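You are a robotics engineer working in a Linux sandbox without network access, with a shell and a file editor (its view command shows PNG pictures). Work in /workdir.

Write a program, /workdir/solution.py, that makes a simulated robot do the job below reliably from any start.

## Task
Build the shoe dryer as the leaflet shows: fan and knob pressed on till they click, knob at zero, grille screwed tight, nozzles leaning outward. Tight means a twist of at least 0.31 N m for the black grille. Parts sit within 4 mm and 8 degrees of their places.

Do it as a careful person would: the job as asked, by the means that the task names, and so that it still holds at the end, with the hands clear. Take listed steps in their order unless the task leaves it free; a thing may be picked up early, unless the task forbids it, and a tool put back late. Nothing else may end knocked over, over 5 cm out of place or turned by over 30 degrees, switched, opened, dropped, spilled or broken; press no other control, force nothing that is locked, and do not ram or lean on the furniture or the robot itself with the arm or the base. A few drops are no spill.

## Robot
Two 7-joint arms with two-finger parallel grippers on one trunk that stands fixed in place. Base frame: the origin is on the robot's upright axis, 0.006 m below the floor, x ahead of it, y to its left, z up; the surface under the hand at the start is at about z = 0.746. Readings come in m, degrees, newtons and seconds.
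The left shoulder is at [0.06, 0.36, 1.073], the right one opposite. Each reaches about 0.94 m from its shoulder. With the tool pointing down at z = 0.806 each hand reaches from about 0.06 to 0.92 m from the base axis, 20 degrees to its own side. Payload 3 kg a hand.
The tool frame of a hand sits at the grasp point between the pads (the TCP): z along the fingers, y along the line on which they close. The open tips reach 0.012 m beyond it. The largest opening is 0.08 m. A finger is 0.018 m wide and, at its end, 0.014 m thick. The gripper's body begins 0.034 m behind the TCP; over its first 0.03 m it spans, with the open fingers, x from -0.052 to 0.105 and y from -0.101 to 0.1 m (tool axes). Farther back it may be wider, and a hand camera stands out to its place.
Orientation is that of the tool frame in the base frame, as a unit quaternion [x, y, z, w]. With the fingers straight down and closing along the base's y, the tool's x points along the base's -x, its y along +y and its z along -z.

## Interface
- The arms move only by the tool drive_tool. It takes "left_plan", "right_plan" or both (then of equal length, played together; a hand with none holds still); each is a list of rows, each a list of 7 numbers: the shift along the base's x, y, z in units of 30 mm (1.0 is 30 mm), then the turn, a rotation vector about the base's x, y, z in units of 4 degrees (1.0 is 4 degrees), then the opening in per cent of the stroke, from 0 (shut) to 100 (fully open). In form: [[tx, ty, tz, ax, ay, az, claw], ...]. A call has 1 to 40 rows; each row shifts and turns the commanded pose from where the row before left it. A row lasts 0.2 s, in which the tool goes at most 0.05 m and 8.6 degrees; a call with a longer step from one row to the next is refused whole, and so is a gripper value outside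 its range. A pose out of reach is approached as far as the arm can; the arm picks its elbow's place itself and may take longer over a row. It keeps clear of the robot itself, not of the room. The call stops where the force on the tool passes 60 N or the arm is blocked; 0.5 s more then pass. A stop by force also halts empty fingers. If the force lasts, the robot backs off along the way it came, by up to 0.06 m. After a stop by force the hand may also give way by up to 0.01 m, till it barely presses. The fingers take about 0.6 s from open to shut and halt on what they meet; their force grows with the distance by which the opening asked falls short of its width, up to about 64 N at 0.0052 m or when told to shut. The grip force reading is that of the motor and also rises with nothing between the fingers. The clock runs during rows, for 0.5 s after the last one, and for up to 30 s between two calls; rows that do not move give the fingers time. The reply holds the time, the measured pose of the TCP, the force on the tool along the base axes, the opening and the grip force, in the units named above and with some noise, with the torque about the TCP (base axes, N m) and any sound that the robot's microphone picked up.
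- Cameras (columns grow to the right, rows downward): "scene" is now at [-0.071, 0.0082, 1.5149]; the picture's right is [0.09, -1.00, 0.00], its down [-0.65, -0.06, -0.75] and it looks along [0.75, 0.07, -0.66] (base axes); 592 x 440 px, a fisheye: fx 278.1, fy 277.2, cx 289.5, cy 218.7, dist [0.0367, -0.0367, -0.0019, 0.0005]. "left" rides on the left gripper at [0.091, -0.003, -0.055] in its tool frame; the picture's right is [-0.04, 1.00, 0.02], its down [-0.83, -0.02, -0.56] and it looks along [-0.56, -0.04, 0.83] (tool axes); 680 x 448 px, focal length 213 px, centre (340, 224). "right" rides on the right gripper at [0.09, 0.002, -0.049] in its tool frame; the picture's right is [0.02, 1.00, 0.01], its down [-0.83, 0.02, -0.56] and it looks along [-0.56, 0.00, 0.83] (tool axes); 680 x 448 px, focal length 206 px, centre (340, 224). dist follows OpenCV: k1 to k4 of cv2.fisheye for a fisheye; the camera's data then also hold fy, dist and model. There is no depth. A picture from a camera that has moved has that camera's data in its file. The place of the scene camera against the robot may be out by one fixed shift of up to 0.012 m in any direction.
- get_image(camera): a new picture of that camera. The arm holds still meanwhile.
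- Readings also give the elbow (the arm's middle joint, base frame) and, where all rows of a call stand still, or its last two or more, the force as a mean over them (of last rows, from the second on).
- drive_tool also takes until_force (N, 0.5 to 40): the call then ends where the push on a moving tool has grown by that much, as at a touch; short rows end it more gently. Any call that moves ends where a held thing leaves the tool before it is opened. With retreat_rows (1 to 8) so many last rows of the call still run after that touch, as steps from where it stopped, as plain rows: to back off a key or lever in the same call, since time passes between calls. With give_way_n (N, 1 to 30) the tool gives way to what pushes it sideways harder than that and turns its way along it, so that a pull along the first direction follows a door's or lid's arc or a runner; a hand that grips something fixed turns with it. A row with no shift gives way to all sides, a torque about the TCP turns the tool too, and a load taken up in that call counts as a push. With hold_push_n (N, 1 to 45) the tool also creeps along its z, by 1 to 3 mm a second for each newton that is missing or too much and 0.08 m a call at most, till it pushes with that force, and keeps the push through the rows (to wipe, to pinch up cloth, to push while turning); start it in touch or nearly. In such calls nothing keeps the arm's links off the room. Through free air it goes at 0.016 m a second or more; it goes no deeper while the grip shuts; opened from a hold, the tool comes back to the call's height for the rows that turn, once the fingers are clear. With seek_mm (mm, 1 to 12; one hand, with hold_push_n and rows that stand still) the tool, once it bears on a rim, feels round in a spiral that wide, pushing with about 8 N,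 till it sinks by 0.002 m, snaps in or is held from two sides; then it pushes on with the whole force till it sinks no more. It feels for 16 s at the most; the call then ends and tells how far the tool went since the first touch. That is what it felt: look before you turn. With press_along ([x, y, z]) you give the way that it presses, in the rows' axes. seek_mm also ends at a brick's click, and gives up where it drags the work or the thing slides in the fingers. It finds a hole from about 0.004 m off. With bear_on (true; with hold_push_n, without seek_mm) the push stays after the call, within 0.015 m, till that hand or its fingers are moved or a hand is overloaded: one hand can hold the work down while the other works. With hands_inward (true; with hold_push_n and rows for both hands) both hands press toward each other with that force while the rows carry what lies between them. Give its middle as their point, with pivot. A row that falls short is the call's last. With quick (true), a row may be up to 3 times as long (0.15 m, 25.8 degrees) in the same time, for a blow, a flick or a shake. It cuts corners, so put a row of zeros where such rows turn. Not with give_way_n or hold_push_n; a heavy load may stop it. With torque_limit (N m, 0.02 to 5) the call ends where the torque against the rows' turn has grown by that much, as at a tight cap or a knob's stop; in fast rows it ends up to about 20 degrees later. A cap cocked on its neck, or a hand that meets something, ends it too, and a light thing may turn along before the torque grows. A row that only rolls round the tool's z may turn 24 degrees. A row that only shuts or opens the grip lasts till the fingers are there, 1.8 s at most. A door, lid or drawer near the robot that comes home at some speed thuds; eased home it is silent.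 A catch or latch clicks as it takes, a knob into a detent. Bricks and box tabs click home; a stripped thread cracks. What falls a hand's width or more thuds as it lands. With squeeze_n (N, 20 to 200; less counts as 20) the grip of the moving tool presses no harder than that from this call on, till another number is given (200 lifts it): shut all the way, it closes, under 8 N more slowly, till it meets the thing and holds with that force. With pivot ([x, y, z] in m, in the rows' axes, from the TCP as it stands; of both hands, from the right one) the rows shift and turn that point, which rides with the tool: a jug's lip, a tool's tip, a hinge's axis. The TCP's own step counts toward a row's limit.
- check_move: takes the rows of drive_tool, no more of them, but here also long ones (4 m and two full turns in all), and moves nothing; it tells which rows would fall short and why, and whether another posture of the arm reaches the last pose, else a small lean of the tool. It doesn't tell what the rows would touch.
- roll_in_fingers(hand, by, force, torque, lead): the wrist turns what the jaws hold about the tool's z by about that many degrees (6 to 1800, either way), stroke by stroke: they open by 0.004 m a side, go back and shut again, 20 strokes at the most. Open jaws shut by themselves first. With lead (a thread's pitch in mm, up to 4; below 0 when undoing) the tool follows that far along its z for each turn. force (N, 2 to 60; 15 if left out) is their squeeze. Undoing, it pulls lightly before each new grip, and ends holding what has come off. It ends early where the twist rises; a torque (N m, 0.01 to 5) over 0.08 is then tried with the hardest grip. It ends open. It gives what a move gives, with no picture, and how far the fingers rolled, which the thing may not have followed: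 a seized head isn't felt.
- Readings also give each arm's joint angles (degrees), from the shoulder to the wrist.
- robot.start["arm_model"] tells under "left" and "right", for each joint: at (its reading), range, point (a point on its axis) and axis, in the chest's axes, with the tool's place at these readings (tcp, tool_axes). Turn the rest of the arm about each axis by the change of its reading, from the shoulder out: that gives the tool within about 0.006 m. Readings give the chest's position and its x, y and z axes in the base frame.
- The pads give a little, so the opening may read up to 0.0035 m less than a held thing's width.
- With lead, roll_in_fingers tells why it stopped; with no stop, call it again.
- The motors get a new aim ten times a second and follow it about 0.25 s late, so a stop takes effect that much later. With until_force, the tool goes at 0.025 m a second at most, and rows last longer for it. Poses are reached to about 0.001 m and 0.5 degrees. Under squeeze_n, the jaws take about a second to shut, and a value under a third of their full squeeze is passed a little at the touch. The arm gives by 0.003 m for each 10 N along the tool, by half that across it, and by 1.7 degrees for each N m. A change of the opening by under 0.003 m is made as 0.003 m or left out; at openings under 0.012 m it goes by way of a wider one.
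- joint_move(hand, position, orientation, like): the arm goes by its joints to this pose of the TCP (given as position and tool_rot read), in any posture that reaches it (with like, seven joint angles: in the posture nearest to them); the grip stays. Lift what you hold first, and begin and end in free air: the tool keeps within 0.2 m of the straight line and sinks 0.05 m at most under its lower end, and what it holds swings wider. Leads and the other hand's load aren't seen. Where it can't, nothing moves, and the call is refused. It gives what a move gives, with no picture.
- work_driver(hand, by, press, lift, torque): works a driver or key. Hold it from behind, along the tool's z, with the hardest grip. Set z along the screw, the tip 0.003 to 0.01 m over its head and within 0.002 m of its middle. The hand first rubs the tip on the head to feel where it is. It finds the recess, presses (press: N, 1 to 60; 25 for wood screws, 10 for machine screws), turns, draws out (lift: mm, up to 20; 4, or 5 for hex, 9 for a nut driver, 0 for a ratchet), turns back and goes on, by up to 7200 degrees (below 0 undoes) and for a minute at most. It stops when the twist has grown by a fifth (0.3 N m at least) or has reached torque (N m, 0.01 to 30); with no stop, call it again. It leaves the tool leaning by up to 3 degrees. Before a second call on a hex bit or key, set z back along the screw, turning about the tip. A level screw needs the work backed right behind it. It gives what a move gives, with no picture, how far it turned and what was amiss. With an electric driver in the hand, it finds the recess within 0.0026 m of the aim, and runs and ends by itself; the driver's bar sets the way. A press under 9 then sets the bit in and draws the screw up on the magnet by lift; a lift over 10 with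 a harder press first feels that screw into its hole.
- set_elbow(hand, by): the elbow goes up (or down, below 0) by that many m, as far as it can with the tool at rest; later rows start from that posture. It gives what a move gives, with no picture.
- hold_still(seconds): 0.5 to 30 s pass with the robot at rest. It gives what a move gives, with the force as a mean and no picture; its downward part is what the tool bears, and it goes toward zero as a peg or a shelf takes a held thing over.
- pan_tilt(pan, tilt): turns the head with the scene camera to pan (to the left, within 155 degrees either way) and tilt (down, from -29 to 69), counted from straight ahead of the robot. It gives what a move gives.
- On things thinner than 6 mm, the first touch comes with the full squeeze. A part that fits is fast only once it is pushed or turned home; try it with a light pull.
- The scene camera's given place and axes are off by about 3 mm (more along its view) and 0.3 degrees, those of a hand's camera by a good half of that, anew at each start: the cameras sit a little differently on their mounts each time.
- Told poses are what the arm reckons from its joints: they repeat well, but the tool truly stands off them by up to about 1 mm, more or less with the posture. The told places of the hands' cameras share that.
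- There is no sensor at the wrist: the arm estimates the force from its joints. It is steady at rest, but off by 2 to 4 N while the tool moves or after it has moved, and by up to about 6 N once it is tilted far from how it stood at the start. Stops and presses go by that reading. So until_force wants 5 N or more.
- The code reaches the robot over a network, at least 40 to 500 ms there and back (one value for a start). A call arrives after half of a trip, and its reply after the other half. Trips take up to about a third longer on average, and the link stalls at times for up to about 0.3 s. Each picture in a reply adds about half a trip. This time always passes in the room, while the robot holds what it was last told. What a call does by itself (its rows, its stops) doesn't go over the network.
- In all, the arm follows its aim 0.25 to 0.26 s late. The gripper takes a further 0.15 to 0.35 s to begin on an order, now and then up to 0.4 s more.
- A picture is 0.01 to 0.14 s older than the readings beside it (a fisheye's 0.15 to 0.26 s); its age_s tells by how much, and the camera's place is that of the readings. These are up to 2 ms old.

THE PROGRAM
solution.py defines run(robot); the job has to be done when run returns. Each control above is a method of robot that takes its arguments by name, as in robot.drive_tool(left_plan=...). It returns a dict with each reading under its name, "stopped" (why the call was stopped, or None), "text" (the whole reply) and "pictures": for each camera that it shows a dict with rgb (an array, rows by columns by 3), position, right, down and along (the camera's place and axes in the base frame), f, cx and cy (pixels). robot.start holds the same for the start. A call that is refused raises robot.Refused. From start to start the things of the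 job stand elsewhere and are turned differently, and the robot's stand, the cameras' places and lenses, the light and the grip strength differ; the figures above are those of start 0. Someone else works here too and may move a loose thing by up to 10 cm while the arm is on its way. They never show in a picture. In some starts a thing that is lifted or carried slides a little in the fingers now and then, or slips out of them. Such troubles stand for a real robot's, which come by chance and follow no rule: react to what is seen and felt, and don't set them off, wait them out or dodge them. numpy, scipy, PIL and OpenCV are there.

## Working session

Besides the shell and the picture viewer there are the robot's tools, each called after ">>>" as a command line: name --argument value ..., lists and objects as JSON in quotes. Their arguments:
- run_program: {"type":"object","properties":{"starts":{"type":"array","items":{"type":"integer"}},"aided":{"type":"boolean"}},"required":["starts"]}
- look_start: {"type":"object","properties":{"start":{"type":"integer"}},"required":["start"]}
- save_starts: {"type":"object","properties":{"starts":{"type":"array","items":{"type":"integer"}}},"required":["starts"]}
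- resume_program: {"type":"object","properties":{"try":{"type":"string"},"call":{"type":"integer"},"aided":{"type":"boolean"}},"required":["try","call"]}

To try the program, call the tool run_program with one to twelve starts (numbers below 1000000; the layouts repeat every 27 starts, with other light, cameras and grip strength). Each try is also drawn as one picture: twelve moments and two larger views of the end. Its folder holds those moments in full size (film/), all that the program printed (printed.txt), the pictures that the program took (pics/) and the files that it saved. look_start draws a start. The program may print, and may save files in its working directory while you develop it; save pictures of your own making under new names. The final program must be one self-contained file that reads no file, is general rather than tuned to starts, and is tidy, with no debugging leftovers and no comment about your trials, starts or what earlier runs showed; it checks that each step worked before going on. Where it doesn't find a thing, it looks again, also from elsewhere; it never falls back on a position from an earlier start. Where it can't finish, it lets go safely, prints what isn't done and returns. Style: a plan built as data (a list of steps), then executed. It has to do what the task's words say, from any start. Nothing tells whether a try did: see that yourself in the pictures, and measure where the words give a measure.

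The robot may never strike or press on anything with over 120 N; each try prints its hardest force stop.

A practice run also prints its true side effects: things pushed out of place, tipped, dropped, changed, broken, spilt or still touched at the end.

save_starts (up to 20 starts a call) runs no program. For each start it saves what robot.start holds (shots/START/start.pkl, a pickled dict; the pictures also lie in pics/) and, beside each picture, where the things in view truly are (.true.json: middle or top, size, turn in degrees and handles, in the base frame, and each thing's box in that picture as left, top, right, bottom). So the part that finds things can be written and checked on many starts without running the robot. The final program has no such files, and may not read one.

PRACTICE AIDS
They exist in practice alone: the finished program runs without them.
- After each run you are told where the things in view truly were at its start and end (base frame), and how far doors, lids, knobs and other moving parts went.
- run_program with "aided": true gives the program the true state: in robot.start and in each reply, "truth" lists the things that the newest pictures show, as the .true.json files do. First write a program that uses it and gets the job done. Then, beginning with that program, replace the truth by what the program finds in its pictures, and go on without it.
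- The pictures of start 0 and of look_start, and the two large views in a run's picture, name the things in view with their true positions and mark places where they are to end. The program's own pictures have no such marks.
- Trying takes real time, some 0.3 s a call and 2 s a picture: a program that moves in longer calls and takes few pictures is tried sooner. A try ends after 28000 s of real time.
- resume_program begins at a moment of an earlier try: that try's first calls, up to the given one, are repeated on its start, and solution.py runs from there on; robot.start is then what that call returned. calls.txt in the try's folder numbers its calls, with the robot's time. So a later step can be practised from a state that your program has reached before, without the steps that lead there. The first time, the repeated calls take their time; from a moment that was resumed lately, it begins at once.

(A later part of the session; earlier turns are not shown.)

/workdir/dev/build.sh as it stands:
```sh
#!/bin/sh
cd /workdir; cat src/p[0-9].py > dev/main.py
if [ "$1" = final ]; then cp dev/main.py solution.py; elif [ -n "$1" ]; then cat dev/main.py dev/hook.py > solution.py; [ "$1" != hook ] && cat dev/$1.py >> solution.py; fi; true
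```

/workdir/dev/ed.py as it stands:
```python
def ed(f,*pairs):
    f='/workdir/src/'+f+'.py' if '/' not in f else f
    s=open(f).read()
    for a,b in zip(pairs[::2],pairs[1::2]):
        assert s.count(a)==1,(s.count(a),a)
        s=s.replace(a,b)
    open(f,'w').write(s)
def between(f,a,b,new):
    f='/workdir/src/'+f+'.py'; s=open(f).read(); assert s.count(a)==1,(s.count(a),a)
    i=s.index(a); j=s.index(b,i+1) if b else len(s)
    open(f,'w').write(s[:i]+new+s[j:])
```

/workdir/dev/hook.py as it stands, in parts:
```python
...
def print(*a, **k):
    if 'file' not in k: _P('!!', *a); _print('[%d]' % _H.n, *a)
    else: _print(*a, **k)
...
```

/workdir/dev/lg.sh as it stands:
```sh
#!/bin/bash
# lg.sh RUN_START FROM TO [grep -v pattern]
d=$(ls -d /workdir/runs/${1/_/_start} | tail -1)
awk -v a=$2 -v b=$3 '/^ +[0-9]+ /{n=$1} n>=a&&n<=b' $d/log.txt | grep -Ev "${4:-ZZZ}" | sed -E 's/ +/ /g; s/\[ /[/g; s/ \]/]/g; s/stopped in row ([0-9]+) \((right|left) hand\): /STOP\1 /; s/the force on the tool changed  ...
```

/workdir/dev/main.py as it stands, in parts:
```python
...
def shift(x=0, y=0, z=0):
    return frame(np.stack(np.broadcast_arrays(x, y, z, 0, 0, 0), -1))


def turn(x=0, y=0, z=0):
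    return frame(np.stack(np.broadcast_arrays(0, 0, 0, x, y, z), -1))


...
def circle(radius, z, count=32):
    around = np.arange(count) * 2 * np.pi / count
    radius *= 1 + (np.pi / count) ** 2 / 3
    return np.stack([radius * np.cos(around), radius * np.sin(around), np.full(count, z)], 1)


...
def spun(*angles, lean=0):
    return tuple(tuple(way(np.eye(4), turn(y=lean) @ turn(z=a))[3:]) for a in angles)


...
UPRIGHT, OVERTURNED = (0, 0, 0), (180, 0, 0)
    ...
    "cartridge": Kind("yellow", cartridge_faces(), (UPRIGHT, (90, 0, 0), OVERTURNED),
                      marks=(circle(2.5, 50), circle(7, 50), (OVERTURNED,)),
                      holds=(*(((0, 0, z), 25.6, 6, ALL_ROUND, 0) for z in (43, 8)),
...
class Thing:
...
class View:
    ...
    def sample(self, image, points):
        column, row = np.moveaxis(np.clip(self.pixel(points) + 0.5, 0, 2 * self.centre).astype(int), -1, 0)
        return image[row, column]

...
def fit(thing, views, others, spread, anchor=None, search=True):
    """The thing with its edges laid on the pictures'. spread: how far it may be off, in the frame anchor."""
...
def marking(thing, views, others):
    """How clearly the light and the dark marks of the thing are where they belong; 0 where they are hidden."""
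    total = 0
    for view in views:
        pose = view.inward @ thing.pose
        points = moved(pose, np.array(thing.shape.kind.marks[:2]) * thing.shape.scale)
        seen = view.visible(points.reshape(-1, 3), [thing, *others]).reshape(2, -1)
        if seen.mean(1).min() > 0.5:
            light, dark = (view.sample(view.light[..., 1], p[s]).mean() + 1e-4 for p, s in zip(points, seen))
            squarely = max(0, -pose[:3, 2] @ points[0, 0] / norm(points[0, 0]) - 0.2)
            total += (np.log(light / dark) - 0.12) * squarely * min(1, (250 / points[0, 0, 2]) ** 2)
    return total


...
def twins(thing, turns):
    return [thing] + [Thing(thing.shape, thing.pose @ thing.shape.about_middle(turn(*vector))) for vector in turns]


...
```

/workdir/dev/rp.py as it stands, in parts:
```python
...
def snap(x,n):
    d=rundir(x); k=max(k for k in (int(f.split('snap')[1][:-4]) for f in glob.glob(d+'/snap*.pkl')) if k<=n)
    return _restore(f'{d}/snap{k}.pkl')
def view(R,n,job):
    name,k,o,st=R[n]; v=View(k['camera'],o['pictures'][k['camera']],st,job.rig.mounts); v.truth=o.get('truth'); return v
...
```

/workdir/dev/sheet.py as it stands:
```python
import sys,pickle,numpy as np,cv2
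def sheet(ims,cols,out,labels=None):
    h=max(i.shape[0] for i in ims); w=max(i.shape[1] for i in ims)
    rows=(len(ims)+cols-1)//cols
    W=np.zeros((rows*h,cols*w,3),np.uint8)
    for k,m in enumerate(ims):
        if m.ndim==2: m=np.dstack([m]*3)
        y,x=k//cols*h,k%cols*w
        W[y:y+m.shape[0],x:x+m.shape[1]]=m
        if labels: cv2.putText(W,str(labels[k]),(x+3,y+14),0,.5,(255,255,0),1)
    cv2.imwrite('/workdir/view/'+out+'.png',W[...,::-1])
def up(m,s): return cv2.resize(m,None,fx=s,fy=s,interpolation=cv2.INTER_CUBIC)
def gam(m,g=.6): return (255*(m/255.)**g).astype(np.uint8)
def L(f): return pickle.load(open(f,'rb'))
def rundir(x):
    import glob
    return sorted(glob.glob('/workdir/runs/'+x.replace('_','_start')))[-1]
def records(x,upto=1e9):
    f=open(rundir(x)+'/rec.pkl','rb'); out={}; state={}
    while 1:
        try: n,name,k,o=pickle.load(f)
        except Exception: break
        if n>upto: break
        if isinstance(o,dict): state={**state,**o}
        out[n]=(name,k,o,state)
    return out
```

View /workdir/view/a.png

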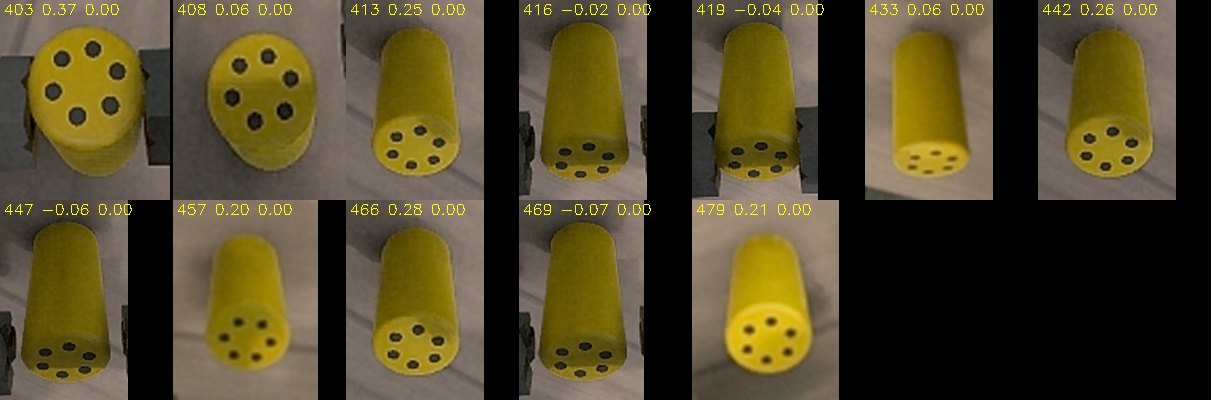

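```bash
cd /workdir/dev && python3 - <<'E'
from ed import *
ed('p1',"marks=(circle(2.5, 50), circle(7, 50), (OVERTURNED,))","marks=(np.vstack([circle(5, 50), circle(11, 50)]), circle(8.1, 50, 64), (OVERTURNED,))")
ed('p2',"(view.sample(view.light[..., 1], p[s]).mean() + 1e-4 for p, s in zip(points, seen))","(np.log(view.sample(view.light[..., 1], p[s]) + 0.002).mean() for p, s in zip(points, seen))",
"(np.log(light / dark) - 0.12)","(light - dark - 0.15)")
E
./build.sh; cat > t10.py <<'E'
from rp import *
import re
for x in sys.argv[1:]:
    R=records(x); L=open(rundir(x)+'/log.txt').read(); job=snap(x,150); out=[]
    for n in map(int,re.findall(r'(\d+) img \w+ \S+\n +(?:follow|held) cartridge',L)):
        v=view(R,n,job)
        c=min([c for c in v.truth if 'cartr' in c['name']],key=lambda c:norm(np.array(c['centre'])*1000-v.tool[:3,3]))
        if c['tilt']>3 and abs(c['tilt']-90)>1: continue
        sh=job.scene.shapes['cartridge']; t=Thing(sh,shift(*np.array(c['centre'])*1000)@turn(z=c['yaw'])@turn(x=c['tilt'])@shift(*-sh.middle))
        t=fit(t,[v],[],(1,1,1,.3,.3,1)); u=twins(t,(OVERTURNED,))[1]
        out.append('%s%.2f'%('L'*(c['tilt']>3),marking(t,[v],[])+marking(u,[v],[])))
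    views=[view(R,n,job) for n in map(int,re.findall(r'(\d+) img \w+ survey/look_at',L))]
    print(x,*out,'| base',*['%.2f'%marking(t,views,[]) for t in twins(job.scene.base,spun(180))])
E
python3 t10.py 021_4 020_8 021_0 021_22
cd ..; W=165 dev/lg.sh 021_4 640 783 'img |follow base|/bear|travel|follow (fan|filter|grille|knob|cart|long)' | grep -A22 -m1 "ROUTE nozzle" | cut -c1-165
```

```text
021_4 0.19 0.08 0.06 0.08 0.10 0.11 L0.16 L0.15 L0.10 L0.19 0.32 0.36 0.23 0.16 0.01 0.26 0.12 0.15 0.24 0.13 0.14 0.22 0.09 0.12 0.12 0.11 0.11 | base 7.19 -8.00
020_8 0.06 0.08 0.08 0.07 0.09 0.06 L0.12 L0.14 L0.10 L0.14 0.17 0.06 0.05 0.09 0.09 0.09 0.04 0.05 | base 9.13 -9.46
021_0 0.20 0.12 0.11 0.11 0.12 0.13 0.11 0.05 0.07 0.08 0.07 0.09 | base 7.32 -8.15
021_22 0.00 0.08 0.04 0.02 0.02 0.06 0.07 0.08 0.05 0.05 0.03 0.03 0.02 | base 9.08 -10.07
 ROUTE nozzle [429.5 -164.9 784.] pick right g51 lean0 insert right g51 lean0
 follow nozzle 0.06 [0. 0. 0. 0. 0. 0.] err [18.5 -30.9 28.] yaw -23 tilt 0.1/73 LOST
!! first high nozzle: the nozzle is not where it was
== STEP first high nozzle 1 call 677 t 941.9 cpu 73
 follow nozzle 0.06 [0. 0. 0. 0. 0. 0.] err [18.5 -30.9 28.] yaw -23 tilt 0.1/73 LOST
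 search nozzle (array([410.1, -133.5, 756.3]), 'err [-0.9 0.5 0.3] yaw -0 tilt 75.0/73')
 ROUTE nozzle [410.1 -133.5 756.3] pick right g8 lean35 set_down right g8 lean40
 follow nozzle 0.59 [-0.4 0. 0.2 0.1 0.2 0.1] err [-1.3 0.4 0.6] yaw -0 tilt 74.8/73 
 692 t974 R approach/reach/drive 1 [-0.5 -0.1 -16.5] -> [389.2 -118.8 800.6] F [-1.2 0.8 0.9] Tz -0.06 w52.8 E36 hardest press of base, trunk or arm so far: 71 N sto
 693 t977 R approach/lower/drive 10 [0.1 0.1 -49.3] until_force=6 -> [389.6 -118.5 751.7] F [-1.8 -0.2 -0.5] Tz 0.19 w52.8 E50 hardest press of base, trunk or arm so
 short 0.3
 follow nozzle 0.54 [-1.1 0.8 0.1 0.1 0.1 0.] err [-2.4 1.3 0.8] yaw -0 tilt 74.7/73 
 695 t978 R take_hold/reach/drive 1 [-1.1 0.9 0.2] -> [388.4 -117.6 752.3] F [-1.7 -0.5 1.6] Tz 0.12 w52.8 E50 hardest press of base, trunk or arm so far: 71 N stops
 696 t980 R take_hold/close_on/grip 1 [0. 0. 0.] -> [388.1 -117.4 752.2] F [-0.7 -0.4 -0.7] Tz 0.03 w43.7 E50 hardest press of base, trunk or arm so far: 71 N stops 
 held nozzle 0.52 0.66 [1.1 -0.3 3.2 0.2 -2.8 -0.4] err [-0.2 -0.5 1.3] yaw 0 tilt 71.9/73
 698 t981 R pick/drive 3 [-0.2 0. 16.3] -> [388.2 -117.6 768.7] F [-3. -0.1 0.3] Tz -0.13 w43.7 E45 hardest press of base, trunk or arm so far: 71 N stops so far: 1
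 held nozzle 0.66 0.67 [0.1 0.2 0.1 0. 0. -0.1] err [-0.3 -1. 1.8] yaw 0 tilt 71.9/73
 held nozzle 0.65 0.65 [0.2 -0. 0.1 0. 0. 0.] err [1.5 0.6 0.3] yaw 0 tilt 0.2/2
 704 t989 R set_down/reach/drive 1 [0.1 -0.1 -11.6] -> [460.3 4. 823.2] F [1.1 2. -0.4] Tz 0.08 w43.7 E43 hardest press of base, trunk or arm so far: 71 N stops so f
 705 t990 R set_down/lower/drive 5 [-0.1 -0. -21.9] until_force=6 -> [459.7 4. 809.] F [0.2 3.1 0.2] Tz 0.23 w43.7 E44 hardest press of base, trunk or arm so far: 71
 short 7.5
 706 t992 R release/lift_off/grip 1 [0. 0. 0.] -> [459.7 4. 809.] F [0.1 3. -0.1] Tz 0.23 w53.8 E44 hardest press of base, trunk or arm so far: 71 N stops so far: 1
 707 t993 R release/lift_off/drive 5 [-0. -0. 59.2] -> [460. 3.8 868.3] F [0.7 1.9 -1.2] Tz 0.05 w53.8 E42 hardest press of base, trunk or arm so far: 71 N stops so 
```

```bash
cd /workdir && wc -l src/*.py && cat src/p1.py
```

```text
  309 src/p1.py
  360 src/p2.py
  242 src/p3.py
  789 src/p4.py
 1700 total
"""Builds the shoe dryer of the leaflet.

Every thing is found by fitting its shape to the pictures of the hand cameras. For each step of PLAN a grip is
chosen that suits both where the part lies and where it goes, if need be by way of the table or the other hand.
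Lengths are in mm, angles in degrees, and poses are 4 x 4 matrices in the robot's base frame.
"""
from dataclasses import dataclass
from functools import cached_property, reduce
from itertools import islice, product

import cv2
import numpy as np
from numpy.linalg import inv, norm
from scipy.spatial import ConvexHull, cKDTree
from scipy.spatial.transform import Rotation


# ------------------------------------------------------------------------------------------------------ the plan

@dataclass(frozen=True)
class Step:
    name: str
    kind: str
    seat: tuple           # the middle of the part's underside on the dryer's base, whose dial is at -y
    depth: float          # how far the part slides in before it sits
    turns: tuple          # the turns on the base that are all as the leaflet shows
    finish: str = "rest"  # rest, click or screw
    onto: str = None      # the step whose part carries this one, where that is not the base


ANY_TURN = tuple(range(0, 360, 15))
PLAN = [
    Step("fan", "fan", (0, 0, 30.4), 10.7, ANY_TURN, "click"),
    Step("filter", "filter", (0, 0, 60), 9.3, ANY_TURN),
    Step("grille", "grille", (0, 0, 61), 8.3, ANY_TURN, "screw"),
    Step("knob", "knob", (0, -83, 60.5), 8.7, (0,), "click"),
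    Step("first cartridge", "cartridge", (-86, 0, 26), 34, ANY_TURN),
    Step("second cartridge", "cartridge", (86, 0, 26), 34, ANY_TURN),
    Step("first long duct", "long duct", (-86, 76, 60), 22, (0, 180)),
    Step("second long duct", "long duct", (86, 76, 60), 22, (0, 180)),
    Step("first high nozzle", "nozzle", (86, 76, 180), 20, (0,), onto="second long duct"),
    Step("second high nozzle", "nozzle", (-86, 76, 180), 20, (180,), onto="first long duct"),
    Step("first short duct", "short duct", (-86, -76, 60), 22, (0, 180)),
    Step("second short duct", "short duct", (86, -76, 60), 22, (0, 180)),
    Step("first low nozzle", "nozzle", (86, -76, 120), 20, (0,), onto="second short duct"),
    Step("second low nozzle", "nozzle", (-86, -76, 120), 20, (180,), onto="first short duct"),
]


class Setback(Exception):
    """Something did not go as planned: the step has to look again and start over."""


# ------------------------------------------------------------------------------------------------------ geometry

RANDOM = np.random.default_rng(0)


def frame(change):
    """Poses from rows of three shifts and a rotation vector."""
    change = np.asarray(change, float)
    pose = np.tile(np.eye(4), change.shape[:-1] + (1, 1))
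    turned = Rotation.from_rotvec(change[..., 3:].reshape(-1, 3), degrees=True).as_matrix()
    pose[..., :3, :3] = turned.reshape(change.shape[:-1] + (3, 3))
    pose[..., :3, 3] = change[..., :3]
    return pose


def shift(x=0, y=0, z=0):
    return frame(np.stack(np.broadcast_arrays(x, y, z, 0, 0, 0), -1))


def turn(x=0, y=0, z=0):
    return frame(np.stack(np.broadcast_arrays(0, 0, 0, x, y, z), -1))


def moved(pose, points):
    return points @ np.swapaxes(pose[..., :3, :3], -1, -2) + pose[..., None, :3, 3]


def way(start, end):
    """The shift and the rotation vector, in base axes, that lead from one pose to another."""
    turned = Rotation.from_matrix(end[..., :3, :3] @ np.swapaxes(start[..., :3, :3], -1, -2))
    return np.concatenate([(end - start)[..., :3, 3], turned.as_rotvec(degrees=True)], -1)


def nudged(pose, change):
    """The pose after a shift and a turn about its own origin, both in base axes."""
    origin = shift(*np.moveaxis(pose[..., :3, 3], -1, 0))
    return origin @ frame(change) @ inv(origin) @ pose


def angle(a, b):
    return np.degrees(np.arccos(np.clip((a * b).sum(-1), -1, 1)))


def lattice(*axes):
    return np.stack(np.meshgrid(*axes, indexing="ij"), -1).reshape(-1, len(axes)).astype(float)


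def circle(radius, z, count=32):
    around = np.arange(count) * 2 * np.pi / count
    radius *= 1 + (np.pi / count) ** 2 / 3
    return np.stack([radius * np.cos(around), radius * np.sin(around), np.full(count, z)], 1)


def octagon(a, b, cut, z):
    half = np.array([(a, b - cut, z), (a - cut, b, z), (cut - a, b, z), (-a, b - cut, z)])
    return np.concatenate([half, half * (-1, -1, 1)])


def oblong(x0, x1, y0, y1, z):
    return np.array([(x1, y1, z), (x0, y1, z), (x0, y0, z), (x1, y0, z)], float)


def rounded(a, b, radius, z):
    ring = np.tile(circle(radius, z, 36), (2, 1))
    middles = oblong(radius - a, a - radius, radius - b, b - radius, 0)
    return np.concatenate([ring[9 * k:9 * k + 10] + middle for k, middle in enumerate(middles)])


def loft(rings, closed=True):
    """The triangles of a skin over rings of equally many points."""
    rings = np.array(rings, float)
    after = np.roll(rings, -1, 1)
    faces = [np.stack(corners, 2).reshape(-1, 3, 3)
             for corners in ((rings[:-1], after[:-1], after[1:]), (rings[:-1], after[1:], rings[1:]))]
    return np.concatenate(faces + ([patch(rings[0, ::-1]), patch(rings[-1])] if closed else []))


def patch(ring):
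    return np.stack(np.broadcast_arrays(ring[0], ring[1:-1], ring[2:]), 1)


def lathe(profile, count=32, closed=True):
    return loft([circle(radius, z, count) for radius, z in profile], closed)


def tube(outer, inner, z0, z1):
    return loft([octagon(*size, z) for size, z in ((inner, z1), (inner, z0), (outer, z0), (outer, z1), (inner, z1))],
                closed=False)


def block(x0, x1, y0, y1, z0, z1):
    return loft([oblong(x0, x1, y0, y1, z) for z in (z0, z1)])


def scatter(faces, density):
    """Points strewn over triangles, so many to the square mm."""
    area = norm(np.cross(faces[:, 1] - faces[:, 0], faces[:, 2] - faces[:, 0]), axis=1) / 2
    chosen = RANDOM.choice(len(faces), int(area.sum() * density), p=area / area.sum())
    return np.einsum("nk,nkj->nj", RANDOM.dirichlet((1, 1, 1), len(chosen)), faces[chosen])


# ---------------------------------------------------------------------------------------------------- the things

def base_faces():
    body = [rounded(120, 110, 12, 3), rounded(120, 110, 12, 60), circle(43, 60, 40), circle(43, 26, 40)]
    socket = tube((23, 18, 8), (19.4, 14.4, 6), 60, 82)
    return [loft(body), patch(circle(16, 30, 20)), lathe([(3, 60), (3, 68.5)], 12) + (0, -83, 0),
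            lathe([(49.3, 60), (49.3, 69.3), (46.5, 69.3), (46.5, 60)], 40, closed=False),
            *(socket + (x, y, 0) for x, y in product((-86, 86), (-76, 76))),
            *(patch(circle(13.4, 60, 24)) + (x, 0, 0) for x in (-86, 86))]


def leaflet_faces():
    return [moved(turn(y=-60), block(0, 322, -210, 210, 0, 0.5))]


def fan_faces():
    blade = loft([[(39, 4.3, z), (26.6, -1, z), (26.6, -2.6, z), (39, 2.7, z)] for z in (2, 14)])
    return [lathe([(40, 0), (40, 2), (9, 2), (9, 27)]), *(moved(turn(z=a), blade) for a in range(0, 360, 30))]


def filter_faces():
    return [lathe([(45.6, 0), (45.6, 4)], 40), patch(circle(42, 4, 40)), lathe([(8, 4), (8, 15)], 20)]


def grille_faces():
    hoops = [lathe([(a, z), (b, z), (b, 21), (a, 21), (a, z)], 36, closed=False)
             for a, b, z in ((50.4, 53, 0), (40, 42, 19), (31, 33, 19), (22, 24, 19))]
    spokes = [moved(turn(z=a), block(13, 51, -1.2, 1.2, 19, 21)) for a in range(0, 360, 30)]
    return [lathe([(14, 19), (14, 21)], 20), block(-21, 21, -6.2, 6.2, 21, 34), *hoops, *spokes]


def knob_faces():
    return [lathe([(13.7, 0), (13.7, 15), (13.3, 16.7)]), patch(oblong(-1.2, 1.2, 2, 12.5, 17.5))]


def cartridge_faces():
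    return [lathe([(12.5, 0.2), (12.8, 2), (12.8, 48), (12.5, 49.8)])]


def duct_faces(length):
    return [tube((19, 14, 6.2), (16, 11, 4.4), 0, length)]


def nozzle_faces():
    sections = [(-0.4, 22, 0, 22.9, 17.6), (0.9, 33, 6, 20.2, 17.8), (4.4, 43.9, 14, 17.3, 18.8),
                (10.6, 55.7, 24, 13.2, 21.2), (19.7, 68.6, 32, 11.2, 22.9), (29.7, 81.5, 36, 9.3, 23),
                (39.2, 92.1, 38, 7, 21.3), (44.4, 98.6, 40, 6, 15.9), (45.9, 101.9, 40, 3, 10.5)]
    ring = circle(1, 0, 20).round(9)
    ring = np.sign(ring) * abs(ring / ring.max()) ** 0.51
    mouth, collar = (19.4, 14.4, 6), (22.5, 17.5, 7.8)
    return [loft([octagon(*mouth, 19.5), octagon(*mouth, 0), octagon(*collar, 0), octagon(*collar, 22)]),
            loft([moved(shift(x, 0, z) @ turn(y=lean), ring * (a, b, 0)) for x, z, lean, a, b in sections])]


@dataclass(frozen=True)
class Kind:
    """A thing at its nominal size. Turns are rotation vectors."""
    colour: str
    faces: list
    rests: tuple = ((0, 0, 0),)  # the turns in which it lies on a table
    alike: tuple = ()            # turns that leave its outline much the same
    marks: tuple = ()            # light points, dark points and the turns that they alone tell apart
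    holds: tuple = ()            # middle of the hold, width, how far the fingertips pass it, turns of the jaws, poorness
    swing: float = 180           # how far it may stand turned, either way
    reversible: bool = False     # whether either end may go in
    hollow: bool = False         # whether it may stand on a peg


def spun(*angles, lean=0):
    return tuple(tuple(way(np.eye(4), turn(y=lean) @ turn(z=a))[3:]) for a in angles)


def duct_kind(colour, length):
    places = ((length - 18, 12, 0), (18, 12, 0), (length - 12, 6, 0.4), (12, 6, 0.4), (length / 2, 6, 0.3))
    return Kind(colour, duct_faces(length), (UPRIGHT, (90, 0, 0), (0, 90, 0)), spun(45, 90, 135),
                reversible=True, hollow=True,
                holds=tuple(((0, 0, z), width, beyond, spun(a, a + 180), poorness + a / 400)
                            for (z, beyond, poorness), (width, a) in product(places, ((28, 0), (38, 90)))))


UPRIGHT, OVERTURNED = (0, 0, 0), (180, 0, 0)
ACROSS, ALL_ROUND = spun(0, 180), spun(*range(0, 360, 30))
LABELS = np.concatenate([lattice((-3, -1, 1, 3), (-2, 0, 2), 60) + at for at in ((0, -63, 0), (-27, -81, 0), (27, -81, 0))])
POINTER = lattice((-0.3, 0.3), range(5, 12), 17)
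KINDS = {
    "base": Kind("grey", base_faces(), alike=spun(90), marks=(LABELS, LABELS * (1, -1, 1), spun(180)),
                 holds=tuple(((x, y, 74), 36, 8, ACROSS, 0) for x, y in product((-86, 86), (-76, 76)))),
    "leaflet": Kind("paper", leaflet_faces(), swing=30),
    "nozzle": Kind("teal", nozzle_faces(), (UPRIGHT, UPRIGHT, (0, -131, 0), (0, 75, 0), (87, 0, 0), (-87, 0, 0)),
                   hollow=True,
                   holds=(((25, 0, 76), 46, 12, ACROSS, 0), ((31, 0, 83), 46, 5, ACROSS, 1), ((17, 0, 65), 45, 7, ACROSS, 0.7),
                          ((0.5, 0, 28), 35.4, 12, ACROSS, 0), ((0, 0, 12), 35, 8, ACROSS, 0.5),
                          ((0, 0, 12), 45, 8, spun(90, 270), 0.5), ((22, 0, 71.5), 21.5, 8, spun(90, 270, lean=35), 1.5))),
    "filter": Kind("blue", filter_faces(), holds=(((0, 0, 11), 16, 4.5, ALL_ROUND, 0),)),
    "knob": Kind("orange", knob_faces(), marks=(POINTER, POINTER * (12, 1, 1), spun(*range(10, 360, 10))),
                 holds=(((0, 0, 11), 28, 6, ALL_ROUND, 0),)),
    "fan": Kind("white", fan_faces(), holds=(((0, 0, 21.5), 18, 5.5, ALL_ROUND, 0),)),
    "long duct": duct_kind("white", 140),
    "grille": Kind("black", grille_faces(), (UPRIGHT, OVERTURNED), spun(30, 60, 90, 120, 150),
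                   holds=(((0, 0, 29), 12.4, 5.5, ACROSS, 0),)),
    "short duct": duct_kind("black", 80),
    "cartridge": Kind("yellow", cartridge_faces(), (UPRIGHT, (90, 0, 0), OVERTURNED),
                      marks=(np.vstack([circle(5, 50), circle(11, 50)]), circle(8.1, 50, 64), (OVERTURNED,)),
                      holds=(*(((0, 0, z), 25.6, 6, ALL_ROUND, 0) for z in (43, 8)),
                             ((0, 0, 25), 49.6, 6, ((90, 0, 0), (-90, 0, 0)), 0.5))),
}


class Shape:
    """A kind of thing at the size of this kit, with its edges and points on and around it."""

    def __init__(self, name, scale):
        self.name, self.kind, self.scale = name, KINDS[name], scale
        self.faces = np.concatenate(self.kind.faces) * scale
        normals = np.cross(self.faces[:, 1] - self.faces[:, 0], self.faces[:, 2] - self.faces[:, 0])
        normals /= norm(normals, axis=1, keepdims=True) + 1e-12
        sides = {}
        for face, normal in zip(self.faces.round(4).tolist(), normals):
            for k in range(3):
                sides.setdefault(tuple(sorted((tuple(face[k]), tuple(face[k - 1])))), []).append(normal)
        flanks = np.array([(pair[0], pair[-1]) for pair in sides.values()])
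        flat = np.where([len(pair) > 1 for pair in sides.values()], flanks.prod(1).sum(1), 0)
        bent = flat < 0.9999
        self.edges, self.flanks, self.sharp = np.array(list(sides))[bent], flanks[bent], flat[bent] < 0.8
        hull = ConvexHull(np.unique(self.faces.reshape(-1, 3), axis=0))
        self.corners = hull.points[hull.vertices]
        self.middle = (hull.min_bound + hull.max_bound) / 2
        self.radius = norm(self.corners - self.middle, axis=1).max()
        self.skin = scatter(self.faces, min(1.0, 60 / self.radius))
        rim = max(5.0, self.radius / 10)
        near = RANDOM.uniform(hull.min_bound - 2 * rim, hull.max_bound + 2 * rim, (2000, 3))
        outside = (near @ hull.equations[:, :3].T + hull.equations[:, 3]).max(1)
        self.halo = near[abs(outside - 1.2 * rim) < 0.6 * rim][:90]
        self.core = self.middle + 0.92 * (self.skin[:70] - self.middle)

    def about_middle(self, change):
        return shift(*self.middle) @ change @ shift(*-self.middle)


@dataclass(eq=False)
class Thing:
    shape: Shape
    pose: np.ndarray

    @property
    def middle(self):
        return moved(self.pose, self.shape.middle)[0]

    @property
    def foot(self):
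        return moved(self.pose, self.shape.corners)[:, 2].min()

    @property
    def top(self):
        return moved(self.pose, self.shape.corners)[:, 2].max()
```

```bash
cd /workdir && cat src/p3.py
```

```text
# ------------------------------------------------------------------------------------------------------ the arms

SIDE = {"left": 1, "right": -1}
OTHER = {"left": "right", "right": "left"}
DOWN = turn(y=180)
UPPER_ARM, FOREARM, WRIST = (82.5, 0, 316), (-82.5, 0, 384), (-88, 0, 207)
# Joints 1, 2, 4, 5, 6 and 7, all counted right-handed; joint 3 stays at zero. The limits keep clear of singular postures.
LIMITS = {"left": np.array([(-95, -60, 36, -150, 15, -112), (95, 92, 165, 150, 165, 202)]),
          "right": np.array([(-95, -60, 36, -150, 15, -202), (95, 92, 165, 150, 165, 112)])}
# Boxes in the tool frame: a finger from its pad outward; the body, the camera and the wrist.
FINGER = np.array([((-9, 0, -7), (9, 14, 12)), ((-10, 3, -20), (10, 20, -7)), ((-11, 9, -34), (11, 27, -18))])
BODY = np.array([((-21, -101, -60), (21, 101, -34)), ((-31, -102, -100), (31, 102, -55)),
                 ((-52, -17, -78), (-21, 17, -35)), ((21, -10, -100), (76, 10, -48)), ((76, -22, -85), (106, 22, -39)),
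                 ((-46, -46, -260), (46, 46, -100))])


def shoulder(hand):
    return np.array([60, 360 * SIDE[hand], 1073])


def links(hand, joints):
    """The frames of the elbow, the wrist and the tool."""
    q = np.moveaxis(joints, -1, 0)
    elbow = shift(*shoulder(hand)) @ turn(z=q[0]) @ turn(y=q[1]) @ shift(*UPPER_ARM)
    wrist = elbow @ turn(y=q[2]) @ shift(*FOREARM)
    return elbow, wrist, wrist @ turn(z=q[3]) @ turn(y=q[4]) @ shift(*WRIST) @ turn(z=q[5])


def posture(hand, poses):
    """Joint angles that bring the tool to these poses, or as near as may be, and the strain: infinite out of reach."""
    upper, fore, along = norm(UPPER_ARM), norm(FOREARM), poses[..., :3, 2]
    upper_slant, fore_slant = (np.arctan2(link[0], link[2]) for link in (UPPER_ARM, FOREARM))
    low, high = LIMITS[hand]
    flange = poses[..., :3, 3] - WRIST[2] * along - shoulder(hand)
    wrist = flange * 0.87
    for _ in range(12):
        span = norm(wrist, axis=-1)
        bend = np.arccos(np.clip((span ** 2 - upper ** 2 - fore ** 2) / (2 * upper * fore), -1, 0.99))
        swing = np.arctan2(wrist[..., 1], wrist[..., 0])
        lift = np.arccos(wrist[..., 2] / span) - np.arctan2(fore * np.sin(bend), upper + fore * np.cos(bend))
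        pitch = lift + bend - fore_slant
        forearm = np.stack([np.sin(pitch) * np.cos(swing), np.sin(pitch) * np.sin(swing), np.cos(pitch)], -1)
        aside = forearm - (forearm * along).sum(-1, keepdims=True) * along
        miss = flange + WRIST[0] * aside / (norm(aside, axis=-1, keepdims=True) + 1e-9) - wrist
        wrist = wrist + 0.8 * miss
    hinge = np.stack([-np.sin(swing), np.cos(swing), 0 * swing], -1)
    rest = np.stack([np.cross(hinge, forearm), hinge, forearm], -2) @ poses[..., :3, :3]
    joints = np.degrees(np.stack([swing, lift - upper_slant, bend + upper_slant - fore_slant,
                                  np.arctan2(rest[..., 1, 2], rest[..., 0, 2]), np.arccos(np.clip(rest[..., 2, 2], -1, 1)),
                                  np.arctan2(rest[..., 2, 1], -rest[..., 2, 0])], -1))
    middle = (low + high) / 2
    joints = (joints - middle + 180) % 360 - 180 + middle
    room = np.minimum(joints - low, high - joints)
    strain = (ramp(room, 25, 0) ** 2).sum(-1) + 0.002 * abs(joints[..., 5]) + 0.003 * abs(joints[..., 3])
    return joints, np.where((room.min(-1) > 0) & (norm(miss, axis=-1) < 1), strain, np.inf)


def box_points(boxes, spacing):
    points = []
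    for low, high in boxes:
        grid = lattice(*(np.linspace(a, b, int(np.ceil((b - a) / spacing)) + 1) for a, b in zip(low, high)))
        points.append(grid[((grid == low) | (grid == high)).sum(1) > 1])
    return np.concatenate(points)


FINGER_POINTS, BODY_POINTS = box_points(FINGER, 10), box_points(BODY, 22)


def finger_points(opening):
    one = FINGER_POINTS + np.multiply.outer(opening, (0, 0.5, 0))[..., None, :]
    return np.concatenate([one, one * (1, -1, 1)], -2)


def gaps_to_gripper(points, opening):
    """How near points in the tool frame come to the fingers and to the rest of the gripper."""
    def gap(boxes, spots):
        return np.min([np.maximum(low - spots, spots - high).max(-1).min(-1) for low, high in boxes], 0)

    folded = points.copy()
    folded[..., 1] = abs(points[..., 1]) - opening / 2
    return gap(FINGER, folded), gap(BODY, points)


class Terrain:
    """The height of the table and of the things on it, as maps widened by several margins."""
    CORNER, CELL, SIZE = np.array([0, -900]), 2, (700, 1000)

    def __init__(self, things, table, bumps=(), middle=0):
        self.middle = middle
        heights = np.full(self.SIZE, table, np.float32)
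        for points in [*(moved(thing.pose, thing.shape.skin) for thing in things), *bumps]:
            np.maximum.at(heights, self.cells(points), points[:, 2])
        self.maps = {margin: cv2.dilate(heights, cv2.getStructuringElement(cv2.MORPH_ELLIPSE, (margin + 1,) * 2))
                     for margin in (2, 6, 12, 24)}
        self.maps[60] = cv2.dilate(self.maps[24], np.ones((31, 31)))

    def cells(self, points):
        return tuple(np.clip(((points[..., k] - self.CORNER[k]) / self.CELL).astype(int), 0, self.SIZE[k] - 1) for k in (0, 1))

    def headroom(self, points, margin):
        return (points[..., 2] - self.maps[margin][self.cells(points)]).min(-1)

    def arm_headroom(self, hand, joints):
        elbow, wrist, _ = (link[..., None, :3, 3] for link in links(hand, joints))
        return self.headroom(wrist + np.linspace(0, 1, 9)[:, None] * (elbow - wrist), 60) - 65

    def over_table(self, hand, joints):
        """Whether the wrist stays within the table's width, beyond which the room is not known."""
        _, wrist, tool = links(hand, joints)
        return np.maximum(*(abs(link[..., 1, 3] - self.middle) for link in (wrist, tool @ shift(z=-WRIST[2])))) < 640

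    def cost(self, hand, poses, openings):
        """How awkward it is for the hand to stand at these poses with open fingers; infinite where it can't."""
        joints, cost = posture(hand, poses)
        for some in np.array_split(np.flatnonzero(cost < np.inf), len(poses) // 2000 + 1):
            if len(some):
                fingers, body = moved(poses[some], finger_points(openings[some])), moved(poses[some], BODY_POINTS)
                free = ((self.headroom(fingers, 2) > 0.5) & (self.headroom(body, 6) > 3)
                        & (self.arm_headroom(hand, joints[some]) > 0) & self.over_table(hand, joints[some]))
                tight = (1.5 * ramp(self.headroom(fingers, 6), 2, 0) + 0.5 * ramp(self.headroom(fingers, 12), 2, 0)
                         + ramp(self.headroom(body, 12), 12, 3) + 0.5 * ramp(self.headroom(body, 24), 15, 3))
                cost[some] += np.where(free, tight + 3 * abs(poses[some, 2, 1]), np.inf)
        return cost

    def path(self, hand, start, goal, points):
        """Tool poses along which the joints go evenly, lifted to carry the points of the tool frame over everything."""
        first, last = posture(hand, np.array([start, goal]))[0]
        joints = np.linspace(first, last, int(max(abs(last - first) / (2, 2, 2, 5, 5, 8))) + 2)
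        poses = links(hand, joints)[2]
        poses[0], poses[-1] = start, goal
        height = poses[:, 2, 3]
        lack = np.maximum(25 - self.headroom(moved(poses, points), 24), 10 - self.arm_headroom(hand, joints))
        needed = cv2.dilate(height + np.maximum(lack, 0), np.ones((3, 1)))[:, 0]
        needed = np.minimum(np.maximum.accumulate(needed), np.maximum.accumulate(needed[::-1])[::-1])
        return within_reach(hand, shift(z=needed - height) @ poses)


def within_reach(hand, poses):
    """The poses, drawn in toward the shoulder where the arm is too short."""
    return links(hand, posture(hand, poses)[0])[2]


# ---------------------------------------------------------------------------------------------- grips and routes

class Grips:
    """All the ways to hold a shape: the tool's pose in the shape's frame, the width held and how poor a hold it is."""
    SLACK = 9

    def __init__(self, shape):
        found = []
        for place, width, beyond, turns, poorness in shape.kind.holds:
            for vector, tilt in product(turns, range(-170, 190, 10 if len(turns) > 2 else 5)):
                pose = shift(*np.multiply(place, shape.scale)) @ turn(*vector) @ turn(y=180 + tilt) @ shift(z=beyond - 12)
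                fingers, body = gaps_to_gripper(moved(inv(pose), shape.skin[:1500]), width * shape.scale + 3)
                if fingers > -1 and body > 3:
                    lean = angle(pose[:3, 2], DOWN[:3, 2])
                    found.append((pose, width * shape.scale, poorness, (lean / 40) ** 2 + lean / 20 + max(0, pose[2, 0])))
        self.poses, self.widths, self.poorness, self.askew = map(np.array, zip(*found))
        self.openings = self.widths + self.SLACK
        self.shape, self.clashes = shape, {}

    def costs(self, places, terrain, allowed):
        """The cost of each grip for each hand with the shape at each of these poses, where allowed(hand, tools)."""
        tools = np.asarray(places)[:, None] @ self.poses
        costs = np.full((len(places), 2, len(self.poses)), np.inf)
        for k, hand in enumerate(HANDS):
            place, grip = np.nonzero(allowed(hand, tools))
            costs[place, k, grip] = terrain.cost(hand, tools[place, grip], self.openings[grip])
        return costs

    def clash(self, taken):
        """For each grip, how much it is in the way of the other hand at the grip taken."""
        if taken not in self.clashes:
            others = inv(self.poses[taken]) @ self.poses
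            tips, knuckles = gaps_to_gripper(moved(others, finger_points(self.openings)), self.openings[taken])
            bodies = np.min([knuckles, *gaps_to_gripper(moved(others, BODY_POINTS), self.openings[taken])], 0)
            self.clashes[taken] = np.where((tips > 6) & (bodies > 15), ramp(tips, 20, 6) + 2 * ramp(bodies, 45, 15), np.inf)
        return self.clashes[taken]


def from_above(hand, tools):
    return (tools[..., 2, 2] < -0.25) & (abs(tools[..., 2, 1]) < 0.7)


def from_own_side(hand, tools):
    return (SIDE[hand] * tools[..., 1, 2] < -0.35) & (tools[..., 2, 2] < 0.1) & (tools[..., 0, 2] > -0.3)


@dataclass(frozen=True)
class Move:
    action: str        # pick, set_down, hand_over, insert or draw
    hand: str
    grip: int
    place: np.ndarray  # the part's pose


class Router:
    """Works back from a part's seats to the cheapest chain of moves that brings a loose part there."""

    def __init__(self, grips, action, seats, terrain):
        self.grips, self.terrain = grips, terrain
        costs = grips.costs(seats, terrain, from_above) + grips.askew + grips.poorness
        self.cost = costs.min(0)
        self.chain = {(h, g): [Move(action, HANDS[h], g, seats[s])] for (h, g), s in np.ndenumerate(costs.argmin(0))}

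    def by_table(self, places, costs):
        """Yields the cost and the chain for each grip from which the part can be set down and picked anew."""
        onward = (costs + self.cost).reshape(len(places), -1).min(1)
        total = costs + onward[:, None, None] + 0.3 * self.grips.askew + 4
        for (h, g), p in np.ndenumerate(total.argmin(0)):
            yield h, g, total[p, h, g], [Move("set_down", HANDS[h], g, places[p])]

    def by_air(self, places, costs):
        """Yields the cost and the chain for each grip from which the other hand can take the part."""
        for taker, hand in enumerate(HANDS):
            onward = costs[:, taker] + self.cost[taker]
            for taken in np.argsort(onward.min(0))[:40]:
                total = costs[:, 1 - taker] + onward[:, taken, None] + self.grips.clash(taken) + 5
                for g in np.flatnonzero(total.min(0) < np.inf):
                    p = total[:, g].argmin()
                    yield 1 - taker, g, total[p, g], [Move("hand_over", hand, taken, places[p]), *self.chain[taker, taken]]

    def extend(self, table, air):
        """Allows one more change of grip, at the given places and costs on the table and in the air."""
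        for h, g, cost, chain in [*self.by_table(*table), *self.by_air(*air)]:
            if cost + self.grips.poorness[g] < self.cost[h, g]:
                self.cost[h, g], self.chain[h, g] = cost + self.grips.poorness[g], chain

    def route(self, parts, picks, on_table, in_air):
        """The part to take, of those with the costs picks, and its moves; None where there is no way."""
        stations = None
        for limit in (6, 14, np.inf):
            total = picks + self.cost
            if total.min() < limit:
                p, h, g = np.unravel_index(total.argmin(), total.shape)
                return parts[p], [Move("pick", HANDS[h], g, parts[p].pose), *self.chain[h, g]]
            stations = stations or [(places, self.grips.costs(places, self.terrain, allowed))
                                    for places, allowed in ((on_table, from_above), (in_air, from_own_side))]
            self.extend(*stations)
        return None
```

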